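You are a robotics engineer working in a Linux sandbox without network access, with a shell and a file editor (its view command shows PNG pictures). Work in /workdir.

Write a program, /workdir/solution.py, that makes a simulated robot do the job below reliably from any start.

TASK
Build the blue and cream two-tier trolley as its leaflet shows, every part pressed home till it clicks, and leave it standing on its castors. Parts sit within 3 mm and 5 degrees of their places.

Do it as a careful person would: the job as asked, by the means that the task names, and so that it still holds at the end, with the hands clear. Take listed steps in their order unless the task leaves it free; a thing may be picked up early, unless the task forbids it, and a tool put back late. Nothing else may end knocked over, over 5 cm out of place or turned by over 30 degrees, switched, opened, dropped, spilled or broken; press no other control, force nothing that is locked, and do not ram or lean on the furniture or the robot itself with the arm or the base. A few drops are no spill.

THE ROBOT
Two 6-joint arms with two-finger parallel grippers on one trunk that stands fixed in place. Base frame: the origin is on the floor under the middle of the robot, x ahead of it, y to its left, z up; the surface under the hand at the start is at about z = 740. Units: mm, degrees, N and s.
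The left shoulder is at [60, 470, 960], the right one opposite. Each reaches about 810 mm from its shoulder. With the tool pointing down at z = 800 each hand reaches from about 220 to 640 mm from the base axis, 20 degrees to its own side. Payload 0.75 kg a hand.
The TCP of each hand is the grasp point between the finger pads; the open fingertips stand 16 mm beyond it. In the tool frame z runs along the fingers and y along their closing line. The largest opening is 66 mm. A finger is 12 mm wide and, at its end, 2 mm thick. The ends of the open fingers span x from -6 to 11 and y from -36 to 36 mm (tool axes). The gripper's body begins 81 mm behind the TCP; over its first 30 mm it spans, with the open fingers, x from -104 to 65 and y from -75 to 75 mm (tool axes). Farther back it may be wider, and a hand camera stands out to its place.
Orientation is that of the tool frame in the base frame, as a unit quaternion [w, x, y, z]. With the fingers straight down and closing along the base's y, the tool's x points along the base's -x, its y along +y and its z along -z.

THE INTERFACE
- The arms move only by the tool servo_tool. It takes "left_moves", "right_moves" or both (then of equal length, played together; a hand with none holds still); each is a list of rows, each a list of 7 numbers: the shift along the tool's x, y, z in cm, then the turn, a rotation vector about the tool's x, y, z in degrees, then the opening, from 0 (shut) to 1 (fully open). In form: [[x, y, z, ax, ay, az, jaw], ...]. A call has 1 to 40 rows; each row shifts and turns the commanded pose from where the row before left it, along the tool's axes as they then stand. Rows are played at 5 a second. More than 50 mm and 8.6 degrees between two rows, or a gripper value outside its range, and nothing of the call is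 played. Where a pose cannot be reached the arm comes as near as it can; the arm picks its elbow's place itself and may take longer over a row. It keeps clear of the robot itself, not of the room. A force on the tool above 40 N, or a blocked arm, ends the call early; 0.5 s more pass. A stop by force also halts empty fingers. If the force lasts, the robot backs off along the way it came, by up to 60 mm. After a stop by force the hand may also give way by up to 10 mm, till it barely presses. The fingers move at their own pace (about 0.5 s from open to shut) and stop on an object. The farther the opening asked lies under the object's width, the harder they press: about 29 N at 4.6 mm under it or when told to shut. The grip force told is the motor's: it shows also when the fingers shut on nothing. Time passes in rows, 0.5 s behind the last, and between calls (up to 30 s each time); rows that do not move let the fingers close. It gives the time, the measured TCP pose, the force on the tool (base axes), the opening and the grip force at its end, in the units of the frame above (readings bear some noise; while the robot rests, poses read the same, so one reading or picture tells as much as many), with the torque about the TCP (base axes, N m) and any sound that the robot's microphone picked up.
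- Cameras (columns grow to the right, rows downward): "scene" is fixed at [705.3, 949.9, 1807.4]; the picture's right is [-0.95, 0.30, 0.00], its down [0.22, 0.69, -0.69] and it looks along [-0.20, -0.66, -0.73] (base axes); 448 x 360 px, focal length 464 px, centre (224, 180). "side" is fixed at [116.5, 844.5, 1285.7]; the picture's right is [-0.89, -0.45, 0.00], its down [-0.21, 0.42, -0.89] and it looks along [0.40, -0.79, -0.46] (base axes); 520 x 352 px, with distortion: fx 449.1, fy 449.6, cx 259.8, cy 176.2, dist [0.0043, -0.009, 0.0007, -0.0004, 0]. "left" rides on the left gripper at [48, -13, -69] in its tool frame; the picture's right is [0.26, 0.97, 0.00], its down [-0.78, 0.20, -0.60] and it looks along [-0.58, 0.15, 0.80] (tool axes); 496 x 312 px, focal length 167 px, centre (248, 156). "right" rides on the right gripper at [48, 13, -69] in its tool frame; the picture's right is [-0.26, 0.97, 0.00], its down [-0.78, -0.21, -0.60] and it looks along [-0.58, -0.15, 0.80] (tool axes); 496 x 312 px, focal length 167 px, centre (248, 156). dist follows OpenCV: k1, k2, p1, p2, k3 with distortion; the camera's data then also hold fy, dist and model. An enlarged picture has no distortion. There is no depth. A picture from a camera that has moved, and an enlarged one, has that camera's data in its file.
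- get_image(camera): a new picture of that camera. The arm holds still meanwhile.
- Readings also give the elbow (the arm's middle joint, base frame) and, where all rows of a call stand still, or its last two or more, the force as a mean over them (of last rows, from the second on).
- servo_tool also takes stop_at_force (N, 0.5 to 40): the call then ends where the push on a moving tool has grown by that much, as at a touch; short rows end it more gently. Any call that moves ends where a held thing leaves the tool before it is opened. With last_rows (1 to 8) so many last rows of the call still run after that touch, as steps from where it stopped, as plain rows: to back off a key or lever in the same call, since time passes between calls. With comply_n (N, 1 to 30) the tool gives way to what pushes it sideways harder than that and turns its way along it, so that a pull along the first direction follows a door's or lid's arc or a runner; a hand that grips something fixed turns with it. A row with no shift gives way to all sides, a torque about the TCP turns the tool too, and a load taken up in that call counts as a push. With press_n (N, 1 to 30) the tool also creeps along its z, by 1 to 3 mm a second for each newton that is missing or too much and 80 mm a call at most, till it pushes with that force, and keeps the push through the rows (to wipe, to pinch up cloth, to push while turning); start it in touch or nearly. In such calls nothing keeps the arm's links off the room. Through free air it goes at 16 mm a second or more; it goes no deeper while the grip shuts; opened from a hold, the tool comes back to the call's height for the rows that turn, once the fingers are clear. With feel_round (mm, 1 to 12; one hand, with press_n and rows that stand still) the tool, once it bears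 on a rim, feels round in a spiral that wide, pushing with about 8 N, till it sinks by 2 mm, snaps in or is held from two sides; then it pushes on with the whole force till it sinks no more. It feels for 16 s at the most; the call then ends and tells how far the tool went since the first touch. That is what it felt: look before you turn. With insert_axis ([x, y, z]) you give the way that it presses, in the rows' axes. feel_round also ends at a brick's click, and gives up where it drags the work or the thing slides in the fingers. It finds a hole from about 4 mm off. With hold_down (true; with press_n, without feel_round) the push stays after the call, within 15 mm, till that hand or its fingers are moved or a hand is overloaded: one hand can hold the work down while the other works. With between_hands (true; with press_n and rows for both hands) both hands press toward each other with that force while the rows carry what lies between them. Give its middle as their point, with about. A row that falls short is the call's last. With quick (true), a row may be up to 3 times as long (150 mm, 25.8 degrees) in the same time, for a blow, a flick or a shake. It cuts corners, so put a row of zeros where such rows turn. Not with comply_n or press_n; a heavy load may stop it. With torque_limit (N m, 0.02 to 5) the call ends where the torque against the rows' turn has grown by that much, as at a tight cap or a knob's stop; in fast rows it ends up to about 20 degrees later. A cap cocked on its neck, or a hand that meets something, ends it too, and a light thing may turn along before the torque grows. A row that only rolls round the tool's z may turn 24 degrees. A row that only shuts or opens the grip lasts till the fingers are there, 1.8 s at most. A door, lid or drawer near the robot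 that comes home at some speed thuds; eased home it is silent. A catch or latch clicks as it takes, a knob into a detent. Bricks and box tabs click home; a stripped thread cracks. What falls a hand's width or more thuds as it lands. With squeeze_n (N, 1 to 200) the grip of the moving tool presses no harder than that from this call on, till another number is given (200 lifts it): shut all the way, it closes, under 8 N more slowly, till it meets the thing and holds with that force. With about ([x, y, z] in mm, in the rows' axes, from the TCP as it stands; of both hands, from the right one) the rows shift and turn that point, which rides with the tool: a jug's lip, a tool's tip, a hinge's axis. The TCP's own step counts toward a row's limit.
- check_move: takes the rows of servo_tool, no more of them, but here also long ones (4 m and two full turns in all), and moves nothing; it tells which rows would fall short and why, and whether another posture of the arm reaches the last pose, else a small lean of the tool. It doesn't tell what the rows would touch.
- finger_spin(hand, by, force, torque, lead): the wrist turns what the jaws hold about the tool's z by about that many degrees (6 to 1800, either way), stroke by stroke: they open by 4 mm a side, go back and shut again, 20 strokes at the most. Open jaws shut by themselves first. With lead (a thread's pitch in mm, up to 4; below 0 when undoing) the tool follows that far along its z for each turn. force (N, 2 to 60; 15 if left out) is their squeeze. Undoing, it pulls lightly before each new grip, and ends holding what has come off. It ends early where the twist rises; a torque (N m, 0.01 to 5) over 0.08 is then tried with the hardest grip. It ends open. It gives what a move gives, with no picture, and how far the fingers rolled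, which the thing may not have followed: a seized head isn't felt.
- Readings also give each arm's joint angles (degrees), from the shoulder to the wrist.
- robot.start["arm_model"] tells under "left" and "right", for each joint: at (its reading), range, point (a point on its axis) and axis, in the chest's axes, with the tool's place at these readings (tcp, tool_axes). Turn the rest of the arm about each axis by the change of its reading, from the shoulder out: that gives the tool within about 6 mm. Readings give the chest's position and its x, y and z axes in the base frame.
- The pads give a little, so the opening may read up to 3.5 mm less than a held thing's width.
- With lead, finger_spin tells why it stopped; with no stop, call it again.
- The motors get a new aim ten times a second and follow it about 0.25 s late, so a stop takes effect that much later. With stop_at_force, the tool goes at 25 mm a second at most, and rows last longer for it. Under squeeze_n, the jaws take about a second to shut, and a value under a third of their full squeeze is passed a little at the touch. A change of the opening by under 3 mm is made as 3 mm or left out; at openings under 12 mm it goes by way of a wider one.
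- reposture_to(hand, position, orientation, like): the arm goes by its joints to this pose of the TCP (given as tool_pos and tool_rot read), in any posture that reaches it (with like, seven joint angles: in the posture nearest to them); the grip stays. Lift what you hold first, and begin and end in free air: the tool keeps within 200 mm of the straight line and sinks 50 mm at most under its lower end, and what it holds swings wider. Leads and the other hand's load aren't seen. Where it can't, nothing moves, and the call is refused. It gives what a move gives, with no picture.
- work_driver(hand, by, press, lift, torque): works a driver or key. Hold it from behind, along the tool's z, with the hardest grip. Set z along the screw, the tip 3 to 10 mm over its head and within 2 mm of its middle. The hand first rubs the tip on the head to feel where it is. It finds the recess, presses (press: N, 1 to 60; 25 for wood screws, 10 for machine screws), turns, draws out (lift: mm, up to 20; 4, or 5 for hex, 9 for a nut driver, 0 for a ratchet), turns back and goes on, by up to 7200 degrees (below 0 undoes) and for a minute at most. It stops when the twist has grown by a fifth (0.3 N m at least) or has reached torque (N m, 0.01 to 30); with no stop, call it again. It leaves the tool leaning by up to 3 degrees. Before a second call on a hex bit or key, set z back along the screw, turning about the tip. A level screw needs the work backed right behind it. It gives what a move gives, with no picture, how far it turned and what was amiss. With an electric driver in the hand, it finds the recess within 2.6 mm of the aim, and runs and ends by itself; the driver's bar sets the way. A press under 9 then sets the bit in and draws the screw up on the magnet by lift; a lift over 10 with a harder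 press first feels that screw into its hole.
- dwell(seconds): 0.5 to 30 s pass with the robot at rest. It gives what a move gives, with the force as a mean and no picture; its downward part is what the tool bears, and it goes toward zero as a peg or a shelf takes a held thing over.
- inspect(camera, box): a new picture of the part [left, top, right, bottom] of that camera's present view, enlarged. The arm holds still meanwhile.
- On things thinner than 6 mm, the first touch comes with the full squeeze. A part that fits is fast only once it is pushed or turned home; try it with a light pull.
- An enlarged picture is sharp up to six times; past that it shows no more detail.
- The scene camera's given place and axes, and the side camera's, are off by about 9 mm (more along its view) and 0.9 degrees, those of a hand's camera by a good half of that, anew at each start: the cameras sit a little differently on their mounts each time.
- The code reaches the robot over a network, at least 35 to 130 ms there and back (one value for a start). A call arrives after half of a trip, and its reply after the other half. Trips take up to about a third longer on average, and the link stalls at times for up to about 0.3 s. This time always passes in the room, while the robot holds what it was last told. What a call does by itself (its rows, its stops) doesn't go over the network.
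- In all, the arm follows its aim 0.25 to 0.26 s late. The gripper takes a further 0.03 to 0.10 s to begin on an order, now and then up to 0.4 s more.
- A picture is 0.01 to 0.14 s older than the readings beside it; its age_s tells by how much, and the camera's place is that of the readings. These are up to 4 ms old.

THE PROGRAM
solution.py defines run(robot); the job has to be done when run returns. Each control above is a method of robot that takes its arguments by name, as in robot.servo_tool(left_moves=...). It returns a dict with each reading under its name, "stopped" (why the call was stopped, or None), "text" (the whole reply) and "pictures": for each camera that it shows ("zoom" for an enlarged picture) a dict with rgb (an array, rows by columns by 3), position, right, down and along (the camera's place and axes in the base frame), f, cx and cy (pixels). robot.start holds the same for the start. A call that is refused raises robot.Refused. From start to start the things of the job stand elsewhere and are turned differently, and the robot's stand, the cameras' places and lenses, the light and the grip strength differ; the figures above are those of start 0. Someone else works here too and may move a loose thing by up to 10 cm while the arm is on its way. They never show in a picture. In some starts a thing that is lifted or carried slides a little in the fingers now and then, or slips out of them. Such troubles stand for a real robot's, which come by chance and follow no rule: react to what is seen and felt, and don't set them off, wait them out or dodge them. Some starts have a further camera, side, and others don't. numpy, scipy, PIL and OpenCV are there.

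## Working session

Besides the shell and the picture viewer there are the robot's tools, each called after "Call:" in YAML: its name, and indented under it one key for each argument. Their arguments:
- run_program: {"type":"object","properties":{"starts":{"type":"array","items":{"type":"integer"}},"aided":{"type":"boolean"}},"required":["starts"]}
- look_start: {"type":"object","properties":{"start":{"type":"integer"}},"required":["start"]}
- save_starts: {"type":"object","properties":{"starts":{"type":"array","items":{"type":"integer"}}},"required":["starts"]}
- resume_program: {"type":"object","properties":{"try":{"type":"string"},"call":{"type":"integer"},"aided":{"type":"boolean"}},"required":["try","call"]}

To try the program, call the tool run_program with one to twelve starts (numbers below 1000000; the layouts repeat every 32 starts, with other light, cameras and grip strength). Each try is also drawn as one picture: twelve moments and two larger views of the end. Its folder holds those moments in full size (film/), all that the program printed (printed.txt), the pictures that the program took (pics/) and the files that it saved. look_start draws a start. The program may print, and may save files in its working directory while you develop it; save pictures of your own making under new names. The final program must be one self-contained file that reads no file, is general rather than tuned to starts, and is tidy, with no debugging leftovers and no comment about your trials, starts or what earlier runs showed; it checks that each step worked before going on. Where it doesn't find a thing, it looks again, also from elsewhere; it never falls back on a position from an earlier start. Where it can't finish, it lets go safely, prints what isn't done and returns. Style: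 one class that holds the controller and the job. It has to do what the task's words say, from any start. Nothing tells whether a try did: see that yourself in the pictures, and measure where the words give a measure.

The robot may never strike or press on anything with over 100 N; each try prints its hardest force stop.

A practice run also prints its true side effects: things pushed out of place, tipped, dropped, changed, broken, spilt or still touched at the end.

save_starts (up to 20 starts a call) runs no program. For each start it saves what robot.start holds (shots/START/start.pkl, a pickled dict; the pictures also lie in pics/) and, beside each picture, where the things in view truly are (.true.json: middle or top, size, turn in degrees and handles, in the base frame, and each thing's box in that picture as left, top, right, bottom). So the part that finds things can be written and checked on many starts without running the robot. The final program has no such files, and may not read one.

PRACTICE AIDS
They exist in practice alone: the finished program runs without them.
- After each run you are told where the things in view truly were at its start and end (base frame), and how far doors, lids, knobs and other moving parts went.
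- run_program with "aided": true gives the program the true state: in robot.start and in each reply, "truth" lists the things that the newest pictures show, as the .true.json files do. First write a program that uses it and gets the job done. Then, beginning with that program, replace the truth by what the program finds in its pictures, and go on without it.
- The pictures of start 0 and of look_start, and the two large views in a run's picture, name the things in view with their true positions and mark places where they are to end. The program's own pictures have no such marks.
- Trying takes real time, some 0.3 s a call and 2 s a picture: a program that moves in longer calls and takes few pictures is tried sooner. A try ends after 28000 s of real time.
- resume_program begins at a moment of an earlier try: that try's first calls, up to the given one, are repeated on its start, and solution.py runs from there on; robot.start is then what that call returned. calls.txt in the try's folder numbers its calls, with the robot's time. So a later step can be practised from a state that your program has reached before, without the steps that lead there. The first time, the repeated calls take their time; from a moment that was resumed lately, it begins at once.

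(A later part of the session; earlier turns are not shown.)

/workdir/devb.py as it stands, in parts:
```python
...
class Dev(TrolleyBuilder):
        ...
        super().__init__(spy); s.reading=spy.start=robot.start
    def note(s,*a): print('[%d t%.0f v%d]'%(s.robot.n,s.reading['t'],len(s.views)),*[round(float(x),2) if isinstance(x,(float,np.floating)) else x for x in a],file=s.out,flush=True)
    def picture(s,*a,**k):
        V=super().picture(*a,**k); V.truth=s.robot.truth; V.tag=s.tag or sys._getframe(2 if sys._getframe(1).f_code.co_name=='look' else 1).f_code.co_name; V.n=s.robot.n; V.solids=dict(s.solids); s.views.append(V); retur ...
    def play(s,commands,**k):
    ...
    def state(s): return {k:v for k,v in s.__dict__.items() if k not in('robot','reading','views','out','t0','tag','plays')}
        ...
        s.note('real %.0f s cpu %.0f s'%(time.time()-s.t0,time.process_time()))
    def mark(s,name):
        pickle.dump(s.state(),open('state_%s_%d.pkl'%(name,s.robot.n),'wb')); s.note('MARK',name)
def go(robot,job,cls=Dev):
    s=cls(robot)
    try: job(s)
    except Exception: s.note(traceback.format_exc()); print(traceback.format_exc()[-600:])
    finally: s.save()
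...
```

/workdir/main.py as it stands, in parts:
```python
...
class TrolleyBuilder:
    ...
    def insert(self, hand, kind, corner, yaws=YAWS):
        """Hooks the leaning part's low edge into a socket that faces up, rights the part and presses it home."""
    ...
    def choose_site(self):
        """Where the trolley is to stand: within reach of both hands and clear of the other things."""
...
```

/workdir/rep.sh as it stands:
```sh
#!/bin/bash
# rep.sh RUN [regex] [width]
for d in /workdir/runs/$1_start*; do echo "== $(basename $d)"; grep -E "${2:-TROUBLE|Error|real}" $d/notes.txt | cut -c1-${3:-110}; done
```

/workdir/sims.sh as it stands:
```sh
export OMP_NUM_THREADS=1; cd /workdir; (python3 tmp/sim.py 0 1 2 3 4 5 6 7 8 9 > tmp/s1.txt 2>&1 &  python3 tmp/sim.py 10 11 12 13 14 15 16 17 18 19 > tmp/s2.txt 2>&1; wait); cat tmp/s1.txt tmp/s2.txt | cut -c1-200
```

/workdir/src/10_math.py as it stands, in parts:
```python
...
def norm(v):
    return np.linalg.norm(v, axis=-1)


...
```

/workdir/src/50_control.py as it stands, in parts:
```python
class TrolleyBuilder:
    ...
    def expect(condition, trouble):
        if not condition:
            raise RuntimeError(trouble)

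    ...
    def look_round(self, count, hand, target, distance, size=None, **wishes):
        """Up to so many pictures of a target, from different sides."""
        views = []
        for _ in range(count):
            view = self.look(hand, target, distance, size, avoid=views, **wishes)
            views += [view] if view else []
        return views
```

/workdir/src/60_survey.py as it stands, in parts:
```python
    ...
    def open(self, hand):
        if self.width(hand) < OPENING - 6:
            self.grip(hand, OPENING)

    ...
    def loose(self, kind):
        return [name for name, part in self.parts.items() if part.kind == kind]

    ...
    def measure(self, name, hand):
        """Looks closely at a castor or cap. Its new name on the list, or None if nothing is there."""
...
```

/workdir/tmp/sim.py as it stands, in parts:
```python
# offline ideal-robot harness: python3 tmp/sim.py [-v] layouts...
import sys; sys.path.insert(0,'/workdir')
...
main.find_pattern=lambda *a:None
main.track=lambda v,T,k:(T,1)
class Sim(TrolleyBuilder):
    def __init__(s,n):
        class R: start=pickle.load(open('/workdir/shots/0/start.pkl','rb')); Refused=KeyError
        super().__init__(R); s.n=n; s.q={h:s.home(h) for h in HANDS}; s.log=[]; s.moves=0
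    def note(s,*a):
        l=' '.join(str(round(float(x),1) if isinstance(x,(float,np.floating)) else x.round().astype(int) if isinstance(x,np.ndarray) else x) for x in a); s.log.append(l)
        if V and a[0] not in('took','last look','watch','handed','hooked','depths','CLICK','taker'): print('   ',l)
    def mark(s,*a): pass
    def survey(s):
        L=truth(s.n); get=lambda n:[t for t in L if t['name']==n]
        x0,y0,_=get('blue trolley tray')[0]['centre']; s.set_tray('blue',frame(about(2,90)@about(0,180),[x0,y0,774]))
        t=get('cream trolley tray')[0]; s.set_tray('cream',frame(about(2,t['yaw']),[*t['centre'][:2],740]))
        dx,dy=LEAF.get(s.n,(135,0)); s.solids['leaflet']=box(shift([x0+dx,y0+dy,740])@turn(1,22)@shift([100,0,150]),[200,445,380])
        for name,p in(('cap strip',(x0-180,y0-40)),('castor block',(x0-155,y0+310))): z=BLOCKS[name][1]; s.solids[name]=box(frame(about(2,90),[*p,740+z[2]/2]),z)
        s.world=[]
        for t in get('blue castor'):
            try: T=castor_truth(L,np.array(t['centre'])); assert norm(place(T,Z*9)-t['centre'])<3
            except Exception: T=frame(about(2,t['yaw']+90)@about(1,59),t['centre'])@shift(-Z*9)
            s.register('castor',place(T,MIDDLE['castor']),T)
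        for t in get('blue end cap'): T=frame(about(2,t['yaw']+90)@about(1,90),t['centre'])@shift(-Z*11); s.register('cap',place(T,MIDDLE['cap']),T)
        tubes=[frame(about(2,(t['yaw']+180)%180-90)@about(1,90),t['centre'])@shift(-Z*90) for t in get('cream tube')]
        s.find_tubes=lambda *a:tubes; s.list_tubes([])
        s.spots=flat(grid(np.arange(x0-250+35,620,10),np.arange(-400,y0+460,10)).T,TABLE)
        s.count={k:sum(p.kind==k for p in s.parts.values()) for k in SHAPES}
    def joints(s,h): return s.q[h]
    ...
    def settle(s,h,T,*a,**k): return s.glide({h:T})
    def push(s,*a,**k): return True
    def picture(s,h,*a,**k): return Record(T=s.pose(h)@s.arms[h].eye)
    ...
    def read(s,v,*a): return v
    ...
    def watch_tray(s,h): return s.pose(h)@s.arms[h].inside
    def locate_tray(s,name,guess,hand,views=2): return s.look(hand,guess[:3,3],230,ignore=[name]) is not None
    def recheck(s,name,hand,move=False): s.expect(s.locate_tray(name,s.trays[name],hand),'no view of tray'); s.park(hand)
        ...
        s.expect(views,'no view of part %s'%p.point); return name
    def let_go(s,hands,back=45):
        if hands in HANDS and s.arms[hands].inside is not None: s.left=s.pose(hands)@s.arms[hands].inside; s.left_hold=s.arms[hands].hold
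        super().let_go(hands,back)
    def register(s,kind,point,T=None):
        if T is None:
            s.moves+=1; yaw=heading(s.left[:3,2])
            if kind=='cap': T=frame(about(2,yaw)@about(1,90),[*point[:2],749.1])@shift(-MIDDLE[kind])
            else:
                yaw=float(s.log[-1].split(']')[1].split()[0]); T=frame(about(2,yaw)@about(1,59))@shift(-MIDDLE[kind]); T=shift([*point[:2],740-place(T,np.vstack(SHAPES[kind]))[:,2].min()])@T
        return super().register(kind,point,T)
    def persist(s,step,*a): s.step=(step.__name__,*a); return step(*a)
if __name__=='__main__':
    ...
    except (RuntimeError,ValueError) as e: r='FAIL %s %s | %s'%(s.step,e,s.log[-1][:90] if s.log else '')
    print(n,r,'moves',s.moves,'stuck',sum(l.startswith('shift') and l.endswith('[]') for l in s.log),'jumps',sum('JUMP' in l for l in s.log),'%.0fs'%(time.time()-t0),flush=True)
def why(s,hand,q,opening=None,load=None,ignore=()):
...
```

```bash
            tray = self.watch_tray(hand)
            depths = TUBE_TOP - place(inv(self.trays["blue"]) @ tray, SOCKETS)[:, 2]
            self.note("depths", depths)
            if depths.min() > 4:
                self.stacked = True
                self.set_tray("cream", level(tray, TABLE + CASTOR_HEIGHT + STOREY))
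                return self.let_go(hand)
            self.glide({hand: shift(Z * 30) @ self.pose(hand)}, 3)
            self.glide({hand: shift(Z * 30) @ self.pose(hand)})
            self.carry(hand, waiting)
        raise RuntimeError("the cream tray didn't go onto the tubes")

    def all_clicked(self):
        return self.snaps >= sum(map(len, self.fitted.values())) + self.stacked

    def press_cream_tray(self):
        """Presses on the tray's floor with both hands until it clicks."""
        if not self.all_clicked():
            self.find_trolley()
            self.press({hand: place(self.trays["cream"], [90 * SIDE[hand], 0, FLOOR + 2]) for hand in HANDS})
        self.expect(self.all_clicked(), "a joint hasn't clicked")

    # ------------------------------------------------------------ the caps

    def capped(self, corner):
        """Whether a cap is to be seen in a corner of the cream tray."""
        T = shift(self.socket("cap", corner) - Z * SEAT["cap"])
        hand = self.nearer(T[:3, 3])
        self.park(OTHER[hand])
        views = self.look_round(2, hand, place(T, MIDDLE["cap"]), 180, 70, ignore=self.trolley())
        for view in views:
            view.evidence, view.covered = blueness(view.rgb), self.covered(view)
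        self.note("capped", corner, len(views), agreement(views, T, "cap"))
        return agreement(views, T, "cap") > 0

    def fit_cap(self, corner):
        """Takes a cap by its head and presses it into the top of a corner."""
        if corner in self.fitted["cap"]:
            return
        self.roll_home()
        owner = self.nearer(self.socket("cap", corner))
        for _ in range(6):
            name = self.find("cap", owner)
            for hand in (owner, OTHER[owner]):
                ways = self.hook_ways(hand, "cap", corner, YAWS)
                way = self.plan_grasp(hand, name, "cap", ways[:, [0, -1]])
                if way and self.plan_insertion(hand, "cap", ways, way.inside):
                    self.take(name, way)
                    return self.insert(hand, "cap", corner)
            self.expect(self.shift_part(name, owner, True), "a cap can't be reached")
        raise RuntimeError("no cap could be taken by its head")

    def finish(self):
        """Presses the joints again if one was heard to come loose, and sees that the trolley stands."""
        for corner in range(4):
            self.fit_cap(corner)
            if not self.all_clicked():
                self.find_trolley()
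                mouth = self.socket("cap", corner)
                self.press({self.nearer(mouth): mouth + Z * 15})
        self.press_cream_tray()
        self.find_trolley()

    # ------------------------------------------------------------ the job

    def free_hands(self):
        """Puts down whatever the hands hold and parks them."""
        escapes = {}
        for hand, arm in self.arms.items():
            if arm.escape is not None and self.holds(hand):
                escapes[hand], arm.escape = arm.escape, None
            elif arm.inside is None or not self.laden(hand):
                self.let_go(hand, 60 if arm.hold or self.room(hand, self.joints(hand)[None])[0] < 15 else 0)
        if escapes:
            first = max(norm(path[:, :3, 3] - self.pose(hand)[:3, 3]).argmin() for hand, path in escapes.items())
            self.follow({hand: path[first:] for hand, path in escapes.items()})
            self.let_go(list(escapes), 60)
        for hand, arm in self.arms.items():
            if arm.hold:
                self.glide({hand: shift(Z * 40) @ self.pose(hand)})
                self.park(OTHER[hand])
                if arm.hold == "wall":
                    self.put_back(hand)
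                else:
                    self.lay_down(hand, hand)
        self.park(*HANDS)

    def recover(self):
        """After trouble: frees the hands, and looks where the trolley and the loose parts now are."""
        self.free_hands()
        if self.site is not None:
            self.find_trolley()
            if self.stacked:
                self.fitted["cap"] = set(filter(self.capped, range(4)))
                self.set_tray("cream", self.trays["cream"])
            self.park(*HANDS)
            views = self.scan(1)
            self.find_blue_things(views)
            self.list_tubes(views)

    def persist(self, step, *arguments):
        """Does a step of the job; after trouble it recovers and tries again. False if all tries fail."""
        for attempt in range(7):
            try:
                if attempt:
                    self.recover()
                step(*arguments)
                return True
            except Exception as trouble:
                print(f"Trouble: {trouble}.")
                self.note("TROUBLE", trouble)
        return False

    def build(self):
        """Does the leaflet's steps in their order, and prints those that could not be done."""
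        steps = [("finding the parts", self.survey),
                 ("castor 1", self.fit_castor, 1), ("castor 2", self.fit_castor, 3), ("making room", self.make_room),
                 ("castor 3", self.fit_castor, 0), ("castor 4", self.fit_castor, 2), ("turning over", self.turn_over),
                 *((f"tube {i + 1}", self.fit_tube, corner) for i, corner in enumerate((3, 2, 1, 0))),
                 ("the cream tray", self.mount_cream_tray), ("pressing it home", self.press_cream_tray),
                 *((f"cap {i + 1}", self.fit_cap, corner) for i, corner in enumerate((3, 1, 2, 0))),
                 ("the last check", self.finish)]
        while steps and self.persist(*steps[0][1:]):
            self.mark(steps[0][0])
            steps.pop(0)
        self.persist(self.free_hands)
        print(f"Not done: {', '.join(step[0] for step in steps)}." if steps else "The trolley is built.")
E
./py - <<'E'
from ed import *
sub('10','PLATFORM = ','NO_LOAD = np.zeros((0, 4))\nPLATFORM = ')
sub('30','''((0.7, 1, (11, 0, 11, 2))''','''((0.7, 1, (11, 0, 11, 4))''')
sub('30','''        pivot = pivot * (3 if kind == "castor" and step == 1 else 1)\n''','')
sub('30','''def match_part(''','''def swivel(views, seat):
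    """The angle by which a fitted castor is turned from the pose seat."""
    angles, play = np.arange(-180, 180, 10), shift(grid(*[(-1, 0, 1)] * 3).T)
    scores = [np.hstack([contrast(view, T, "castor", play @ T, 0.7) for view in views]).mean(1).max()
              for T in seat @ turn(2, angles)]
    return angles[np.argmax(scores + 0.03 * (np.abs(angles) < 25))]


def match_part(''')
sub('30','''"wall": (24, 0.7, 5), "lump": (33, 9, 28)}''','''"wall": (24, 0.7, 5), "lump": (33, 9, 28), "fitted castor": (50, 19.5, 25)}''')
sub('30','''SEAT = {''','''LOADS = {  # spheres (x, y, z, radius) that cover what a hand carries
    "wheel": [[0, 0, 0, 39]], "castor": [[5, 0, 28, 28]], "cap": [[0, 0, 12, 14]],
    "tube": [[0, 0, z, 11] for z in range(6, 180, 14)],
    "wall": grid(np.linspace(-136, 136, 9), np.linspace(-75, 75, 5), [17], [27]).T}
LYING = {"castor": (25, -31, -15), "cap": (22, 25, 0), "tube": (95, 10, -35)}  # half length; a grip's pitch and place
SEAT = {''')
sub('30','''CLICKS = 13  # of the castors, the tubes, the cream tray and the caps\n''','YAWS = np.arange(0, 360, 15)\n')
sub('30','''def wall_grips(''','''def lowering(hold, inside):
    """Ways, in poses of a held part, that lay it down at the origin, and their costs."""
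    if hold == "wheel":
        pitch = np.arange(-45, 46, 15)
        path = np.array([[-30, 0, 70], [-30, 0, 41], [-10, 0, 30], [7, 0, 20], [15, 0, 17.3]])
        return shift(path) @ turn(1, pitch)[:, None], pitch ** 2 / 80
    lying = about(1, 90) @ about(2, -heading(inside[2, :3]))
    turns = {"stem": [about(1, 59), about(1, 75)], "cap": [about(1, 90), about(1, 80)], "lump": [about(1, 90)],
             "tube": [lying], "hood": [about(2, 90) @ about(0, 45), about(2, -90) @ about(0, -45)]}[hold]
    index, drop = grid(range(len(turns)), (0, 4, 8))
    T = frame(np.array(turns)[index.astype(int)]) @ shift(-MIDDLE[KINDS[hold]])
    lift = drop - place(T, np.vstack(SHAPES[KINDS[hold]]))[..., 2].min(1)
    return shift(np.add.outer(lift, [50, 15, 1.5])[..., None] * Z) @ T[:, None], 5 * index + 20 * drop


def near_socket(hand):
    """The socket of the upturned tray that lies nearest to a hand."""
    return SOCKETS[1 if hand == "left" else 3]


def wall_grips(''')
sub('30','''HOOD_GRIPS = ''','''def long_wall_grips():
    """Wall grips at the middle of a tray's long side, and their costs."""
    pitch, flip = grid(range(-40, 41, 5), (0, 180))
    return wall_grips(-11 * np.tan(np.radians(pitch)), 0 * pitch + WALLS[1], pitch, flip), np.abs(pitch) / 3


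HOOD_GRIPS = ''')
sub('50','inside=None, load=np.zeros((0, 4)),','inside=None, escape=None, load=NO_LOAD,')
sub('50','load=np.zeros((0, 4)))','load=NO_LOAD)')
sub('60','''        arm.gain = (TRAY_BLUE * colour[1] / colour).astype(np.float32)
''','''        gain = (TRAY_BLUE * colour[1] / colour).astype(np.float32)
        arm.gain = arm.gain * gain
''')
sub('60','view.rgb * arm.gain, self','view.rgb * gain, self')
sub('60','''            for kind, (tray, height, size) in FITTED.items():
                for corner in self.fitted[kind] if tray == name else ():
                    self.solids[f"{name} {kind} {corner}"] = box(T @ shift(SOCKETS[corner] + Z * height), size)
''','''            for (kind, (tray, height, size)), corner in product(FITTED.items(), range(4)):
                self.solids.pop(f"{name} {kind} {corner}", None)
                if tray == name and corner in self.fitted[kind]:
                    self.solids[f"{name} {kind} {corner}"] = box(T @ shift(SOCKETS[corner] + Z * height), size)
''')
sub('60','''        self.find_cream_tray(views)
''','''        self.expect(self.find_cream_tray(views) or self.find_cream_tray(self.scan(1)), "the cream tray is not to be seen")
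''')
E
./mk.sh; cat tmp/ed.py
```

```text
[735 t1062 v107] last look (53, np.float64(3.3505736493633904), array([0.75, 0.43, 2.26]))
[743 t1074 v109] last look (65, np.float64(4.341981130745232), array([-0.12,  0.07,  2.55]))
[814 t1164 v119] last look (81, np.float64(4.3453417049158105), array([-0.06,  0.14,  2.53]))
def sub(f,a,b,n=1):
    f='/workdir/src/'+[x for x in __import__('os').listdir('/workdir/src') if x.startswith(f)][0]
    s=open(f).read(); assert s.count(a)>=1,(f,a); assert n==0 or s.count(a)==1,('many',a); open(f,'w').write(s.replace(a,b))
def cut(f,a,b,new):
    "replace from the start of a up to (not including) b"
    f='/workdir/src/'+[x for x in __import__('os').listdir('/workdir/src') if x.startswith(f)][0]
    s=open(f).read(); assert s.count(a)==1,(f,a,s.count(a)); i=s.index(a); j=s.index(b,i+1) if b else len(s); open(f,'w').write(s[:i]+new+s[j:])
```

```bash
cd /workdir
./py - <<'E'
s=open('tmp/sim.py').read()
s=s.replace("main.track=lambda v,T,k:(T,1)","main.track=lambda v,T,k,p:(T,1)\nmain.support=lambda *a:1\nmain.swivel=lambda *a:0\nmain.find_pattern=lambda v,g:Record(T=g,points=[0]*99,lead=5)")
s=s.replace("    def push(s,*a,**k): return True","    def push(s,*a,**k): s.snaps+=1; return True")
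a=s.index("    def locate_tray("); b=s.index("    def let_go(")
s=s[:a]+'''    def measure(s,name,hand):
        p=s.parts[name]; s.expect(s.look_round(3,hand,p.point,160,120,ignore=[name]),'no view of part %s'%p.point); return name
    def find_tube(s): return min(s.loose('tube'),key=lambda n:norm(s.parts[n].point-s.trays['blue'][:3,3]))
'''+s[b:]
s=s.replace("s.count={k:","s.site=s.choose_site(); s.count={k:")
s=s.replace("def persist(s,step,*a): s.step=(step.__name__,*a); return step(*a)","def persist(s,step,*a): s.step=(step.__name__,*a); step(*a); return True")
s=s.replace("yaw=float(s.log[-1].split(']')[1].split()[0])","yaw=float([l for l in s.log if l.startswith('lay')][-1].split(']')[1].split()[0])")
s=s.replace("l.startswith('shift') and","l.startswith('grasps') and")
s=s.replace("class Sim(","main.print=lambda *a:0\nclass Sim(")
open('tmp/sim.py','w').write(s)
E
cat py; nproc; sed -i 's/python3/.\/py/g' sims.sh; time bash sims.sh
```

```text
#!/bin/bash
PYTHONPATH=$PYTHONPATH:/workdir:/workdir/tmp exec python3 "$@"
2
0 ok moves 5 stuck 0 jumps 0 9s
1 ok moves 7 stuck 0 jumps 0 8s
2 ok moves 7 stuck 0 jumps 0 8s
3 FAIL ('fit_castor', 1) out of reach in take | took wheel [np.float64(22.25)] moves 0 stuck 0 jumps 0 1s
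4 ok moves 9 stuck 3 jumps 0 8s
5 ok moves 5 stuck 0 jumps 0 8s
6 ok moves 6 stuck 0 jumps 0 7s
7 ok moves 5 stuck 1 jumps 0 8s
8 ok moves 7 stuck 0 jumps 0 9s
9 ok moves 7 stuck 0 jumps 0 7s
10 ok moves 4 stuck 0 jumps 0 6s
11 ok moves 5 stuck 0 jumps 0 12s
12 ok moves 5 stuck 1 jumps 0 8s
13 ok moves 7 stuck 1 jumps 0 9s
14 ok moves 4 stuck 0 jumps 0 7s
15 ok moves 5 stuck 0 jumps 0 7s
16 ok moves 5 stuck 0 jumps 0 8s
17 ok moves 8 stuck 0 jumps 0 8s
18 ok moves 6 stuck 0 jumps 0 8s
19 ok moves 7 stuck 4 jumps 0 9s
real	1m21.400s
user	2m30.936s
sys	0m2.012s
```

```bash
cd /workdir && cat > solution.py <<'E'
import sys; sys.path.insert(0,'/workdir')
from devb import *
class D(Dev):
    always_watch=True
def run(robot): go(robot,D.build,D)
E
./py - <<'E'
s=open('devb.py').read()
s=s.replace("""    def mark(s,name):
        pickle.dump(s.state(),open('state_%s_%d.pkl'%(name,s.robot.n),'wb')); s.note('MARK',name)""","""    def mark(s,name): s.note('MARK',name,s.snaps)""")
s=s.replace("V.tag=s.tag or sys._getframe(2 if sys._getframe(1).f_code.co_name=='look' else 1).f_code.co_name;","V.tag=next(n for n in(sys._getframe(i).f_code.co_name for i in range(1,6)) if n not in('look','look_round'));")
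s=s.replace("    def note(s,*a): print(","    def note(s,*a):\n        if a[0]=='TROUBLE' and not isinstance(a[1],RuntimeError): a=(*a,traceback.format_exc())\n        print(")
open('devb.py','w').write(s)
E
./py -c "import solution"
```

```text
(no output)
```

Call:
run_program:
  starts: [2,3,4,8,11,19]
  aided: true

```text
start 2: the program ran to its end; ended at 2127 s after 1535 calls; force stops 0; side effects: none; picture: runs/053_start2/film.png
truly, at the start (base frame, mm): blue trolley tray middle [500.0, 10.0, 757.0], turned -90.0 degrees; blue castor middle [659.0, 472.0, 749.0], turned 128.0 degrees; blue castor middle [419.0, 214.0, 749.0], turned 41.0 degrees; blue castor middle [318.0, 160.0, 749.0], turned 44.0 degrees; blue castor middle [392.0, 473.0, 749.0], turned 176.0 degrees; cream tube middle [564.0, 411.0, 762.0], turned -95.0 degrees; cream tube middle [561.0, 366.0, 762.0], turned -95.0 degrees; cream tube middle [557.0, 321.0, 762.0], turned -95.0 degrees; cream tube middle [554.0, 276.0, 762.0], turned -95.0 degrees; cream trolley tray middle [564.0, -389.0, 757.0], turned 14.0 degrees; blue end cap middle [375.0, 56.0, 749.0], turned -160.0 degrees; blue end cap middle [378.0, 169.0, 749.0], turned 113.0 degrees; blue end cap middle [364.0, 107.0, 749.0], turned -67.0 degrees; blue end cap middle [333.0, -199.0, 749.0], turned 106.0 degrees; cap strip middle [320.0, -30.0, 747.0], turned -90.0 degrees; second blue castor wheel middle [398.0, 195.0, 756.0], turned to -1.9 degrees (shut 0.0, open 360.0)
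truly, at the end (base frame, mm): blue trolley tray middle [466.0, 28.0, 792.0], turned -88.0 degrees; blue castor middle [391.0, -115.0, 781.0], turned -170.0 degrees; blue castor middle [550.0, -109.0, 781.0], turned -169.0 degrees; blue castor middle [540.0, 170.0, 781.0], turned -178.0 degrees; blue castor middle [381.0, 165.0, 781.0], turned -105.0 degrees; cream tube middle [381.0, 165.0, 883.0], turned -30.0 degrees; cream tube middle [540.0, 170.0, 883.0], turned -160.0 degrees; cream tube middle [391.0, -115.0, 883.0], turned -159.0 degrees; cream tube middle [550.0, -109.0, 883.0], turned -121.0 degrees; cream trolley tray middle [466.0, 28.0, 974.0], turned 92.0 degrees; blue end cap middle [391.0, -115.0, 993.0], turned -56.0 degrees; blue end cap middle [541.0, 170.0, 993.0], turned 75.0 degrees; blue end cap middle [382.0, 165.0, 993.0], turned -106.0 degrees; blue end cap middle [550.0, -110.0, 993.0], turned -170.0 degrees; castor block middle [344.0, 321.0, 751.0], turned -90.0 degrees; fourth blue castor swivel middle [386.0, 169.0, 760.0], turned to 34.6 degrees (shut 0.0, open 360.0)
truly, parts that move: second blue castor wheel turns from 0 (shut) to 360 (open) degrees: -1.9 at the start, -222.7 to -1.4 on the way, -138.4 at the end; third blue castor wheel turns from 0 (shut) to 360 (open) degrees: -1.9 at the start, -295.7 to 6.6 on the way, -186.4 at the end; second blue castor swivel turns from 0 (shut) to 360 (open) degrees: 0.3 at the start, -2.8 to 79.9 on the way, 72.2 at the end; third blue castor swivel turns from 0 (shut) to 360 (open) degrees: 0.3 at the start, -1.4 to 79.9 on the way, 53 at the end; fourth blue castor wheel turns from 0 (shut) to 360 (open) degrees: -2.8 at the start, -46.9 to 253.2 on the way, 39.4 at the end; fourth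 blue castor swivel turns from 0 (shut) to 360 (open) degrees: 0.3 at the start, -3.1 to 140 on the way, 34.6 at the end; first blue castor wheel turns from 0 (shut) to 360 (open) degrees: -3.5 at the start, -371.9 to -2.8 on the way, -247.7 at the end; first blue castor swivel turns from 0 (shut) to 360 (open) degrees: 0 at the start, -67.9 to 13.7 on the way, -61.1 at the end
Trouble: the right hand lost its load or met something.
Trouble: the fingers missed the tube.
Trouble: the fingers met something.
Trouble: the tube isn't where it was in the fingers.
Trouble: a tube's socket can't be reached.
The trolley is built.

start 3: the program ran to its end; ended at 1926 s after 1367 calls; force stops 0; side effects: none; picture: runs/053_start3/film.png
truly, at the start (base frame, mm): blue trolley tray middle [500.0, 60.0, 757.0], turned -90.0 degrees; blue castor middle [330.0, 157.0, 749.0], turned 35.0 degrees; blue castor middle [295.0, 193.0, 752.0], turned -2.0 degrees; blue castor middle [287.0, 371.0, 749.0], turned 89.0 degrees; blue castor middle [415.0, 481.0, 749.0], turned 25.0 degrees; cream tube middle [600.0, 473.0, 762.0], turned -101.0 degrees; cream tube middle [591.0, 429.0, 762.0], turned -101.0 degrees; cream tube middle [582.0, 385.0, 762.0], turned -101.0 degrees; cream tube middle [573.0, 341.0, 762.0], turned -101.0 degrees; cream trolley tray middle [515.0, -365.0, 757.0], turned 76.0 degrees; blue end cap middle [383.0, 127.0, 749.0], turned -136.0 degrees; blue end cap middle [275.0, -146.0, 749.0], turned -50.0 degrees; blue end cap middle [528.0, -169.0, 749.0], turned 97.0 degrees; blue end cap middle [377.0, -55.0, 749.0], turned -151.0 degrees; first blue castor swivel middle [312.0, 145.0, 755.0], turned to -0.1 degrees (shut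 0.0, open 360.0); first blue castor wheel middle [307.0, 141.0, 756.0], turned to -8.0 degrees (shut 0.0, open 360.0)
truly, at the end (base frame, mm): blue trolley tray middle [440.0, 23.0, 792.0], turned -90.0 degrees; blue castor middle [360.0, 163.0, 781.0], turned 72.0 degrees; cream tube middle [360.0, 163.0, 883.0], turned -34.0 degrees; cream tube middle [519.0, 163.0, 883.0], turned 26.0 degrees; cream tube middle [360.0, -117.0, 883.0], turned -162.0 degrees; cream tube middle [519.0, -117.0, 883.0], turned -148.0 degrees; cream trolley tray middle [440.0, 23.0, 974.0], turned 90.0 degrees; blue end cap middle [519.0, 163.0, 993.0], turned 76.0 degrees; blue end cap middle [361.0, -117.0, 993.0], turned -106.0 degrees; blue end cap middle [360.0, 163.0, 993.0], turned 53.0 degrees; castor block middle [345.0, 370.0, 751.0], turned -90.0 degrees; first blue castor swivel middle [366.0, 160.0, 759.0], turned to -84.1 degrees (shut 0.0, open 360.0); first blue castor wheel middle [368.0, 159.0, 753.0], turned to -230.7 degrees (shut 0.0, open 360.0)
truly, parts that move: first blue castor swivel turns from 0 (shut) to 360 (open) degrees: -0.1 at the start, -118.5 to 0.2 on the way, -84.1 at the end; first blue castor wheel turns from 0 (shut) to 360 (open) degrees: -8 at the start, -239.7 to -8 on the way, -230.7 at the end; third blue castor wheel turns from 0 (shut) to 360 (open) degrees: -1.9 at the start, -94.2 to -1.2 on the way, -87.7 at the end; third blue castor swivel turns from 0 (shut) to 360 (open) degrees: 0.3 at the start, -0.9 to 10.4 on the way, 10.4 at the end; fourth blue castor wheel turns from 0 (shut) to 360 (open) degrees: -3.7 at the start, -253.2 to -3.7 on the way, -240.8 at the end; fourth blue castor swivel turns from 0 (shut) to 360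 (open) degrees: 0.4 at the start, -6.9 to 7.5 on the way, 3.9 at the end; second blue castor swivel turns from 0 (shut) to 360 (open) degrees: 5 at the start, 4.3 to 80.8 on the way, 76.8 at the end; second blue castor wheel turns from 0 (shut) to 360 (open) degrees: 10.8 at the start, -60.8 to 10.8 on the way, -36.7 at the end
Trouble: the cap isn't where it was in the fingers.
Trouble: the cap isn't where it was in the fingers.
The trolley is built.

start 4: the program ran to its end; ended at 2136 s after 1516 calls; force stops 0; side effects: none; picture: runs/053_start4/film.png
truly, at the start (base frame, mm): blue trolley tray middle [550.0, 60.0, 757.0], turned -90.0 degrees; blue castor middle [390.0, 528.0, 749.0], turned 162.0 degrees; blue castor middle [522.0, 520.0, 749.0], turned -163.0 degrees; blue castor middle [374.0, 175.0, 749.0], turned -168.0 degrees; blue castor middle [667.0, 135.0, 749.0], turned 180.0 degrees; cream tube middle [565.0, 437.0, 762.0], turned -82.0 degrees; cream tube middle [571.0, 393.0, 762.0], turned -82.0 degrees; cream tube middle [577.0, 348.0, 762.0], turned -82.0 degrees; cream tube middle [583.0, 303.0, 762.0], turned -82.0 degrees; cream trolley tray middle [503.0, -370.0, 757.0], turned -112.0 degrees; blue end cap middle [656.0, 239.0, 749.0], turned -97.0 degrees; blue end cap middle [469.0, -156.0, 749.0], turned -70.0 degrees; blue end cap middle [390.0, -142.0, 749.0], turned -101.0 degrees; blue end cap middle [422.0, 7.0, 749.0], turned -105.0 degrees; cap strip middle [370.0, 20.0, 747.0], turned -90.0 degrees; third blue castor swivel middle [395.0, 180.0, 755.0], turned to 0.3 degrees (shut 0.0, open 360.0)
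truly, at the end (base frame, mm): blue trolley tray middle [497.0, 15.0, 792.0], turned -91.0 degrees; blue castor middle [573.0, -127.0, 781.0], turned 177.0 degrees; blue castor middle [414.0, -123.0, 781.0], turned 27.0 degrees; blue castor middle [579.0, 153.0, 781.0], turned 179.0 degrees; blue castor middle [420.0, 157.0, 781.0], turned -114.0 degrees; cream tube middle [420.0, 157.0, 883.0], turned -178.0 degrees; cream tube middle [579.0, 153.0, 883.0], turned 39.0 degrees; cream tube middle [414.0, -123.0, 883.0], turned 146.0 degrees; cream tube middle [573.0, -127.0, 883.0], turned -158.0 degrees; cream trolley tray middle [497.0, 15.0, 974.0], turned -91.0 degrees; blue end cap middle [420.0, 157.0, 993.0], turned 56.0 degrees; blue end cap middle [573.0, -127.0, 993.0], turned -143.0 degrees; blue end cap middle [414.0, -123.0, 993.0], turned -120.0 degrees; blue end cap middle [579.0, 153.0, 993.0], turned 142.0 degrees; castor block middle [395.0, 370.0, 751.0], turned -90.0 degrees; tube rest middle [565.0, 370.0, 751.0], turned -82.0 degrees
truly, parts that move: third blue castor swivel turns from 0 (shut) to 360 (open) degrees: 0.3 at the start, -5.8 to 20.9 on the way, 20.8 at the end; third blue castor wheel turns from 0 (shut) to 360 (open) degrees: -1.9 at the start, -82.6 to 21 on the way, -82.6 at the end; fourth blue castor swivel turns from 0 (shut) to 360 (open) degrees: -0 at the start, -21.8 to 100.5 on the way, 100.2 at the end; first blue castor wheel turns from 0 (shut) to 360 (open) degrees: -3.5 at the start, -107.8 to -3 on the way, -105.9 at the end; second blue castor wheel turns from 0 (shut) to 360 (open) degrees: -1.9 at the start, -1.9 to 425.7 on the way, 425.7 at the end; first blue castor swivel turns from 0 (shut) to 360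 (open) degrees: 0 at the start, -7.6 to 7.9 on the way, -1.7 at the end; fourth blue castor wheel turns from 0 (shut) to 360 (open) degrees: -6.5 at the start, -98.5 to 103.7 on the way, 48.5 at the end; second blue castor swivel turns from 0 (shut) to 360 (open) degrees: 0.3 at the start, -11.5 to 16.6 on the way, -7.9 at the end
Trouble: the fingers missed the tube.
Trouble: the fingers missed the tube.
Trouble: the fingers missed the cap.
The trolley is built.

start 8: the program ran to its end; ended at 2145 s after 1480 calls; force stops 1, the hardest at 46 N; side effects: none; picture: runs/053_start8/film.png
truly, at the start (base frame, mm): blue trolley tray middle [500.0, 60.0, 757.0], turned -90.0 degrees; blue castor middle [397.0, 380.0, 750.0], turned -6.0 degrees; blue castor middle [510.0, 255.0, 749.0], turned -99.0 degrees; blue castor middle [436.0, 257.0, 749.0], turned 38.0 degrees; blue castor middle [634.0, 518.0, 749.0], turned 20.0 degrees; cream tube middle [518.0, 459.0, 762.0], turned -90.0 degrees; cream tube middle [518.0, 414.0, 762.0], turned -90.0 degrees; cream tube middle [518.0, 369.0, 762.0], turned -90.0 degrees; cream tube middle [517.0, 324.0, 762.0], turned -90.0 degrees; cream trolley tray middle [447.0, -290.0, 757.0], turned 14.0 degrees; blue end cap middle [383.0, 215.0, 749.0], turned 94.0 degrees; blue end cap middle [398.0, -121.0, 749.0], turned 159.0 degrees; blue end cap middle [378.0, 16.0, 749.0], turned 29.0 degrees; blue end cap middle [376.0, 157.0, 749.0], turned -129.0 degrees; cap strip middle [320.0, 20.0, 747.0], turned -90.0 degrees; third blue castor wheel middle [414.0, 239.0, 756.0], turned to -1.9 degrees (shut 0.0, open 360.0)
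truly, at the end (base frame, mm): blue trolley tray middle [455.0, 40.0, 792.0], turned -91.0 degrees; blue castor middle [378.0, 182.0, 781.0], turned -114.0 degrees; blue castor middle [537.0, 179.0, 781.0], turned 179.0 degrees; blue castor middle [372.0, -98.0, 781.0], turned 89.0 degrees; cream tube middle [378.0, 182.0, 883.0], turned 156.0 degrees; cream tube middle [537.0, 179.0, 883.0], turned -144.0 degrees; cream tube middle [372.0, -98.0, 883.0], turned -175.0 degrees; cream tube middle [531.0, -101.0, 883.0], turned -103.0 degrees; cream trolley tray middle [455.0, 40.0, 974.0], turned -91.0 degrees; blue end cap middle [537.0, 179.0, 993.0], turned 107.0 degrees; blue end cap middle [531.0, -101.0, 993.0], turned -108.0 degrees; blue end cap middle [372.0, -98.0, 993.0], turned -135.0 degrees; blue end cap middle [378.0, 182.0, 993.0], turned 172.0 degrees; castor block middle [345.0, 370.0, 751.0], turned -90.0 degrees; tube rest middle [518.0, 391.0, 751.0], turned -90.0 degrees; second blue castor swivel middle [371.0, 182.0, 759.0], turned to -112.4 degrees (shut 0.0, open 360.0)
truly, parts that move: third blue castor wheel turns from 0 (shut) to 360 (open) degrees: -1.9 at the start, -81 to 5.9 on the way, -77 at the end; third blue castor swivel turns from 0 (shut) to 360 (open) degrees: 0.3 at the start, -1.3 to 18 on the way, 10.6 at the end; first blue castor wheel turns from 0 (shut) to 360 (open) degrees: -1.3 at the start, -35.7 to 41.4 on the way, -14.7 at the end; first blue castor swivel turns from 0 (shut) to 360 (open) degrees: 1.1 at the start, -47.1 to 1.1 on the way, -29.6 at the end; second blue castor swivel turns from 0 (shut) to 360 (open) degrees: 0.4 at the start, -114.4 to 7.1 on the way, -112.4 at the end; second blue castor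 wheel turns from 0 (shut) to 360 (open) degrees: -3.1 at the start, -84.2 to 535.3 on the way, 534.6 at the end; fourth blue castor wheel turns from 0 (shut) to 360 (open) degrees: -2.8 at the start, -84.9 to 22.1 on the way, -48.4 at the end; fourth blue castor swivel turns from 0 (shut) to 360 (open) degrees: 0.3 at the start, -99.9 to 3.8 on the way, -90.9 at the end
Trouble: a tube didn't click.
Trouble: a tube's socket can't be reached.
The trolley is built.

start 11: the program ran to its end; ended at 1913 s after 1360 calls; force stops 0; side effects: none; picture: runs/053_start11/film.png
truly, at the start (base frame, mm): blue trolley tray middle [500.0, -40.0, 757.0], turned -90.0 degrees; blue castor middle [427.0, 326.0, 752.0], turned -64.0 degrees; blue castor middle [357.0, 431.0, 749.0], turned -135.0 degrees; blue castor middle [419.0, 424.0, 749.0], turned -180.0 degrees; blue castor middle [416.0, 179.0, 749.0], turned -106.0 degrees; cream tube middle [544.0, 349.0, 762.0], turned -68.0 degrees; cream tube middle [561.0, 307.0, 762.0], turned -68.0 degrees; cream tube middle [578.0, 265.0, 762.0], turned -68.0 degrees; cream tube middle [594.0, 223.0, 762.0], turned -68.0 degrees; cream trolley tray middle [466.0, -429.0, 757.0], turned 4.0 degrees; blue end cap middle [373.0, -99.0, 749.0], turned 39.0 degrees; blue end cap middle [535.0, 137.0, 749.0], turned 21.0 degrees; blue end cap middle [411.0, 285.0, 749.0], turned -64.0 degrees; blue end cap middle [337.0, 84.0, 749.0], turned 150.0 degrees; cap strip middle [320.0, -80.0, 747.0], turned -90.0 degrees; castor block middle [345.0, 270.0, 751.0], turned -90.0 degrees
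truly, at the end (base frame, mm): blue trolley tray middle [458.0, -43.0, 792.0], turned -91.0 degrees; blue castor middle [381.0, 98.0, 781.0], turned -105.0 degrees; blue castor middle [535.0, -185.0, 781.0], turned 178.0 degrees; blue castor middle [376.0, -182.0, 781.0], turned 179.0 degrees; cream tube middle [381.0, 98.0, 883.0], turned -19.0 degrees; cream tube middle [540.0, 95.0, 883.0], turned 24.0 degrees; cream tube middle [376.0, -182.0, 883.0], turned -117.0 degrees; cream tube middle [535.0, -185.0, 883.0], turned -112.0 degrees; cream trolley tray middle [458.0, -43.0, 974.0], turned -91.0 degrees; blue end cap middle [535.0, -184.0, 993.0], turned -151.0 degrees; blue end cap middle [376.0, -182.0, 993.0], turned -55.0 degrees; blue end cap middle [540.0, 95.0, 993.0], turned 168.0 degrees; blue end cap middle [381.0, 98.0, 993.0], turned 107.0 degrees; castor block middle [345.0, 270.0, 751.0], turned -90.0 degrees; third blue castor swivel middle [383.0, -180.0, 759.0], turned to -18.9 degrees (shut 0.0, open 360.0); third blue castor wheel middle [384.0, -179.0, 753.0], turned to -163.3 degrees (shut 0.0, open 360.0)
truly, parts that move: fourth blue castor swivel turns from 0 (shut) to 360 (open) degrees: -2.5 at the start, -9.2 to 21.3 on the way, 16.4 at the end; second blue castor wheel turns from 0 (shut) to 360 (open) degrees: -2.4 at the start, -71.8 to 16 on the way, -17.3 at the end; fourth blue castor wheel turns from 0 (shut) to 360 (open) degrees: -11.5 at the start, -93.5 to -11.5 on the way, -40.1 at the end; first blue castor wheel turns from 0 (shut) to 360 (open) degrees: -1.9 at the start, -175.2 to 3.7 on the way, -137.6 at the end; second blue castor swivel turns from 0 (shut) to 360 (open) degrees: 0.1 at the start, -18.6 to 7.1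 on the way, -18.6 at the end; third blue castor swivel turns from 0 (shut) to 360 (open) degrees: 0.3 at the start, -22.1 to 2.2 on the way, -18.9 at the end; third blue castor wheel turns from 0 (shut) to 360 (open) degrees: -1.9 at the start, -174.9 to -1.5 on the way, -163.3 at the end; first blue castor swivel turns from 0 (shut) to 360 (open) degrees: -1.4 at the start, -1.4 to 93.7 on the way, 85.7 at the end
Trouble: the cream tray didn't go onto the tubes.
The trolley is built.

start 19: the program ran to its end; ended at 2138 s after 1431 calls; force stops 0; side effects: none; picture: runs/053_start19/film.png
truly, at the start (base frame, mm): blue trolley tray middle [550.0, -140.0, 757.0], turned -90.0 degrees; blue castor middle [395.0, -42.0, 749.0], turned -108.0 degrees; blue castor middle [520.0, 63.0, 749.0], turned -127.0 degrees; blue castor middle [331.0, -16.0, 749.0], turned -46.0 degrees; blue castor middle [349.0, 330.0, 749.0], turned -142.0 degrees; cream tube middle [549.0, 276.0, 762.0], turned -70.0 degrees; cream tube middle [564.0, 233.0, 762.0], turned -70.0 degrees; cream tube middle [580.0, 191.0, 762.0], turned -70.0 degrees; cream tube middle [595.0, 149.0, 762.0], turned -70.0 degrees; cream trolley tray middle [595.0, -519.0, 757.0], turned -164.0 degrees; blue end cap middle [424.0, -214.0, 749.0], turned -1.0 degrees; blue end cap middle [432.0, -123.0, 749.0], turned -47.0 degrees; blue end cap middle [377.0, -341.0, 749.0], turned -82.0 degrees; blue end cap middle [664.0, -98.0, 749.0], turned 8.0 degrees; third blue castor wheel middle [311.0, 4.0, 756.0], turned to -1.9 degrees (shut 0.0, open 360.0); third blue castor swivel middle [315.0, -1.0, 755.0], turned to 0.3 degrees (shut 0.0, open 360.0)
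truly, at the end (base frame, mm): blue trolley tray middle [502.0, -119.0, 792.0], turned -86.0 degrees; blue castor middle [433.0, -264.0, 781.0], turned 160.0 degrees; blue castor middle [591.0, -253.0, 781.0], turned -160.0 degrees; cream tube middle [413.0, 15.0, 883.0], turned 122.0 degrees; cream tube middle [572.0, 26.0, 883.0], turned 32.0 degrees; cream tube middle [433.0, -264.0, 883.0], turned -116.0 degrees; cream tube middle [591.0, -253.0, 883.0], turned 139.0 degrees; cream trolley tray middle [502.0, -119.0, 974.0], turned -86.0 degrees; blue end cap middle [433.0, -264.0, 993.0], turned -58.0 degrees; blue end cap middle [572.0, 27.0, 993.0], turned -87.0 degrees; blue end cap middle [591.0, -253.0, 993.0], turned -73.0 degrees; blue end cap middle [413.0, 15.0, 993.0], turned 93.0 degrees; second blue castor swivel middle [427.0, -261.0, 760.0], turned to 188.7 degrees (shut 0.0, open 360.0); second blue castor wheel middle [425.0, -260.0, 753.0], turned to 400.6 degrees (shut 0.0, open 360.0); cap strip middle [370.0, -180.0, 747.0], turned -90.0 degrees; castor block middle [395.0, 170.0, 751.0], turned -90.0 degrees
truly, parts that move: third blue castor wheel turns from 0 (shut) to 360 (open) degrees: -1.9 at the start, -118.4 to -1 on the way, -118.4 at the end; third blue castor swivel turns from 0 (shut) to 360 (open) degrees: 0.3 at the start, -0.9 to 32 on the way, 28.7 at the end; fourth blue castor wheel turns from 0 (shut) to 360 (open) degrees: -2.8 at the start, -70.9 to -2.1 on the way, -68.4 at the end; first blue castor wheel turns from 0 (shut) to 360 (open) degrees: -3.5 at the start, -95.1 to 5.6 on the way, -79.1 at the end; first blue castor swivel turns from 0 (shut) to 360 (open) degrees: 0 at the start, 0 to 131.6 on the way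, 123 at the end; second blue castor swivel turns from 0 (shut) to 360 (open) degrees: 0.3 at the start, 0.3 to 188.7 on the way, 188.7 at the end; second blue castor wheel turns from 0 (shut) to 360 (open) degrees: -1.9 at the start, -85.6 to 419.1 on the way, 400.6 at the end; fourth blue castor swivel turns from 0 (shut) to 360 (open) degrees: 0.3 at the start, 0.3 to 52 on the way, 47.8 at the end
Trouble: the castor isn't where it was in the fingers.
Trouble: the fingers missed the cap.
The trolley is built.
```

```bash
cd /workdir && cp main.py main_053.py && cp -r src src_053 && for s in 2 4; do echo "=== $s"; grep -B7 -E "TROUBLE" runs/053_start$s/notes.txt | cut -c1-210; done; ./rep.sh 053 real
```

```text
=== 2
[217 t278 v48] REFUSED reposture_to it found no way there; nothing moved [ 27.49  21.76   0.   106.12  20.14  14.07 -30.86]
[227 t294 v48] taker 9.0 [ 33.7   38.06  79.01  62.61  60.56 -14.08] [-0.5  -0.31 -0.82]
[228 t296 v48] handed 29.7 [-0.21 -0.51 -0.6 ] [-0.26 -0.23 -0.02]
[234 t305 v49] tray blue 144 [489.94  17.78 773.92] [ 0. -0. -1.] 91.0
[235 t307 v49] insert castor 3 0 11.11 [ 46.35  38.46  84.51  -4.44  55.58 136.9 ]
[236 t307 v49] STOPPED reposture_to stopped (right hand): the held thing left the tool; the commanded pose is now the measured one
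[236 t307 v49] TEXT ['heard: thud', 'stopped (right hand): the held thing left the tool; the commanded pose is now the measured one']
[236 t310 v49] TROUBLE the right hand lost its load or met something
--
[705 t973 v116] tube 0.63 [538. 372. 762.] -4
[705 t973 v116] tube 0.54 [512.  432.  746.2] -2
[705 t973 v116] tube fit 0.35 0.29 [540.75 279.27 744.45] [ 0.75 -0.73 -1.75] -0.62
[705 t973 v116] grasps [540.75 279.27 744.45] left []
[705 t973 v116] grasps [540.75 279.27 744.45] left [('left', 'tube', 119)]
[709 t979 v117] last look tube 0.51 0.0 119.98 [-21.85  43.84  82.36  -3.28  53.25 -18.83]
[716 t989 v117] took tube [7.7]
[716 t989 v117] TROUBLE the fingers missed the tube
--
[808 t1118 v133] MARK tube 1 5
[818 t1129 v136] tube 0.89 [558. 364. 762.] -6
[818 t1129 v136] tube 0.78 [534. 320. 762.] -6
[818 t1129 v136] tube 0.58 [508. 414. 762.] -6
[818 t1129 v136] tube fit 0.82 0.56 [532.65 319.85 763.94] [-1.35 -0.15  1.94] -0.39
[818 t1129 v136] grasps [532.65 319.85 763.94] left [('left', 'tube', 17)]
[822 t1135 v137] last look tube 0.71 0.92 17.98 [-15.86  52.79  64.49  -6.98  81.63 -11.12]
[828 t1145 v137] TROUBLE the fingers met something
--
[995 t1390 v164] insert tube 1 30 20.32 [-13.8   53.64  77.85 -92.63  69.84 -50.9 ]
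[1005 t1406 v166] watch tube 2 0.57 [ 0.8 -1.9 -1.3] [-0.   0.6 -0. ]
[1012 t1418 v166] hooked [ -3.36  10.51 -29.13] 10.8
[1014 t1420 v166] push 9 [0, 0] [ -6.05   6.   -20.14] [[2.7, -1.6, 2.3]]
[1021 t1432 v167] tray blue 136 [460.57  72.44 778.12] [-0. -0.  1.] 92.0
[1022 t1434 v167] insert tube 1 5 27.93 [ -5.78  58.1   67.82 -76.99  87.9  -53.93]
[1031 t1448 v169] watch tube 2 0.21 [ 3.43 -0.9   9.25] [  0.  -14.1   0. ]
[1031 t1448 v169] TROUBLE the tube isn't where it was in the fingers
--
[1093 t1535 v180] tray blue 130 [454.93  -0.13 777.88] [-0. -0.  1.] 89.92
[1103 t1546 v183] tube 0.7 [412.  352.  746.2] -80
[1103 t1546 v183] tube fit 0.77 0.48 [411.39 348.93 749.47] [-0.61 -3.07  3.27] -0.39
[1103 t1546 v183] grasps [411.39 348.93 749.47] left [('left', 'tube', 45)]
[1107 t1552 v184] last look tube 0.83 0.77 45.76 [ -12.32   25.84  119.45   -2.49   33.75 -113.98]
[1110 t1557 v184] took tube [10.8]
[1115 t1565 v185] tray blue 132 [454.52  -0.62 777.72] [-0. -0.  1.] 89.99
[1116 t1567 v185] TROUBLE a tube's socket can't be reached
=== 4
[865 t1246 v140] tube 0.76 [570.  354.  746.2] 8
[865 t1246 v140] tube 0.49 [524. 440. 762.] 8
[865 t1246 v140] tube fit 0.32 0.46 [568.33 353.35 744.84] [-1.67 -0.65 -1.36] -0.29
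[865 t1246 v140] grasps [568.33 353.35 744.84] left []
[865 t1246 v140] grasps [568.33 353.35 744.84] left [('left', 'tube', 112)]
[869 t1252 v141] last look tube 0.43 0.0 112.35 [-14.54  43.35  83.47  -1.72  51.49 -20.65]
[876 t1262 v141] took tube [7.6]
[876 t1262 v141] TROUBLE the fingers missed the tube
--
[1003 t1444 v163] tube 0.79 [562. 444. 762.] 8
[1003 t1444 v163] tube 0.76 [554.  396.  746.2] 8
[1003 t1444 v163] tube fit 0.3 0.4 [552.56 395.57 744.51] [-1.44 -0.43 -1.69] 0.24
[1003 t1444 v163] grasps [552.56 395.57 744.51] left []
[1003 t1444 v163] grasps [552.56 395.57 744.51] left [('left', 'tube', 117)]
[1007 t1450 v164] last look tube 0.46 0.09 117.69 [ -8.51  45.88  78.76   2.34  43.63 -16.13]
[1014 t1460 v164] took tube [8.2]
[1014 t1460 v164] TROUBLE the fingers missed the tube
--
[1273 t1837 v204] TEXT ['heard: snap']
[1273 t1838 v204] push 9 [0, 0] [-1.48 -0.39 -1.32] [[-3.8, -0.2, 14.1]]
[1276 t1842 v204] MARK cap 1 10
[1288 t1856 v207] examine cap 0.86 0.78 [329.23 218.27 747.44] [ 0.    0.07 -1.  ] [-0.24  0.97  0.07]
[1288 t1856 v207] grasps [329.23 218.27 747.44] left [('left', 'cap', 7), ('left', 'lump', 69)]
[1292 t1860 v208] last look cap 0.87 0.71 7.98 [ -42.72   27.26  116.67   -1.47   34.1  -126.84]
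[1294 t1865 v208] took cap [22.4]
[1294 t1865 v208] TROUBLE the fingers missed the cap
== 053_start11
[1349 t1913 v211] real 816 s cpu 54 s
== 053_start19
[1427 t2138 v222] real 870 s cpu 60 s
== 053_start2
[1524 t2127 v252] real 897 s cpu 71 s
== 053_start3
[1361 t1926 v219] real 826 s cpu 54 s
== 053_start4
[1502 t2136 v247] real 895 s cpu 68 s
== 053_start8
[1469 t2145 v230] real 901 s cpu 65 s
```

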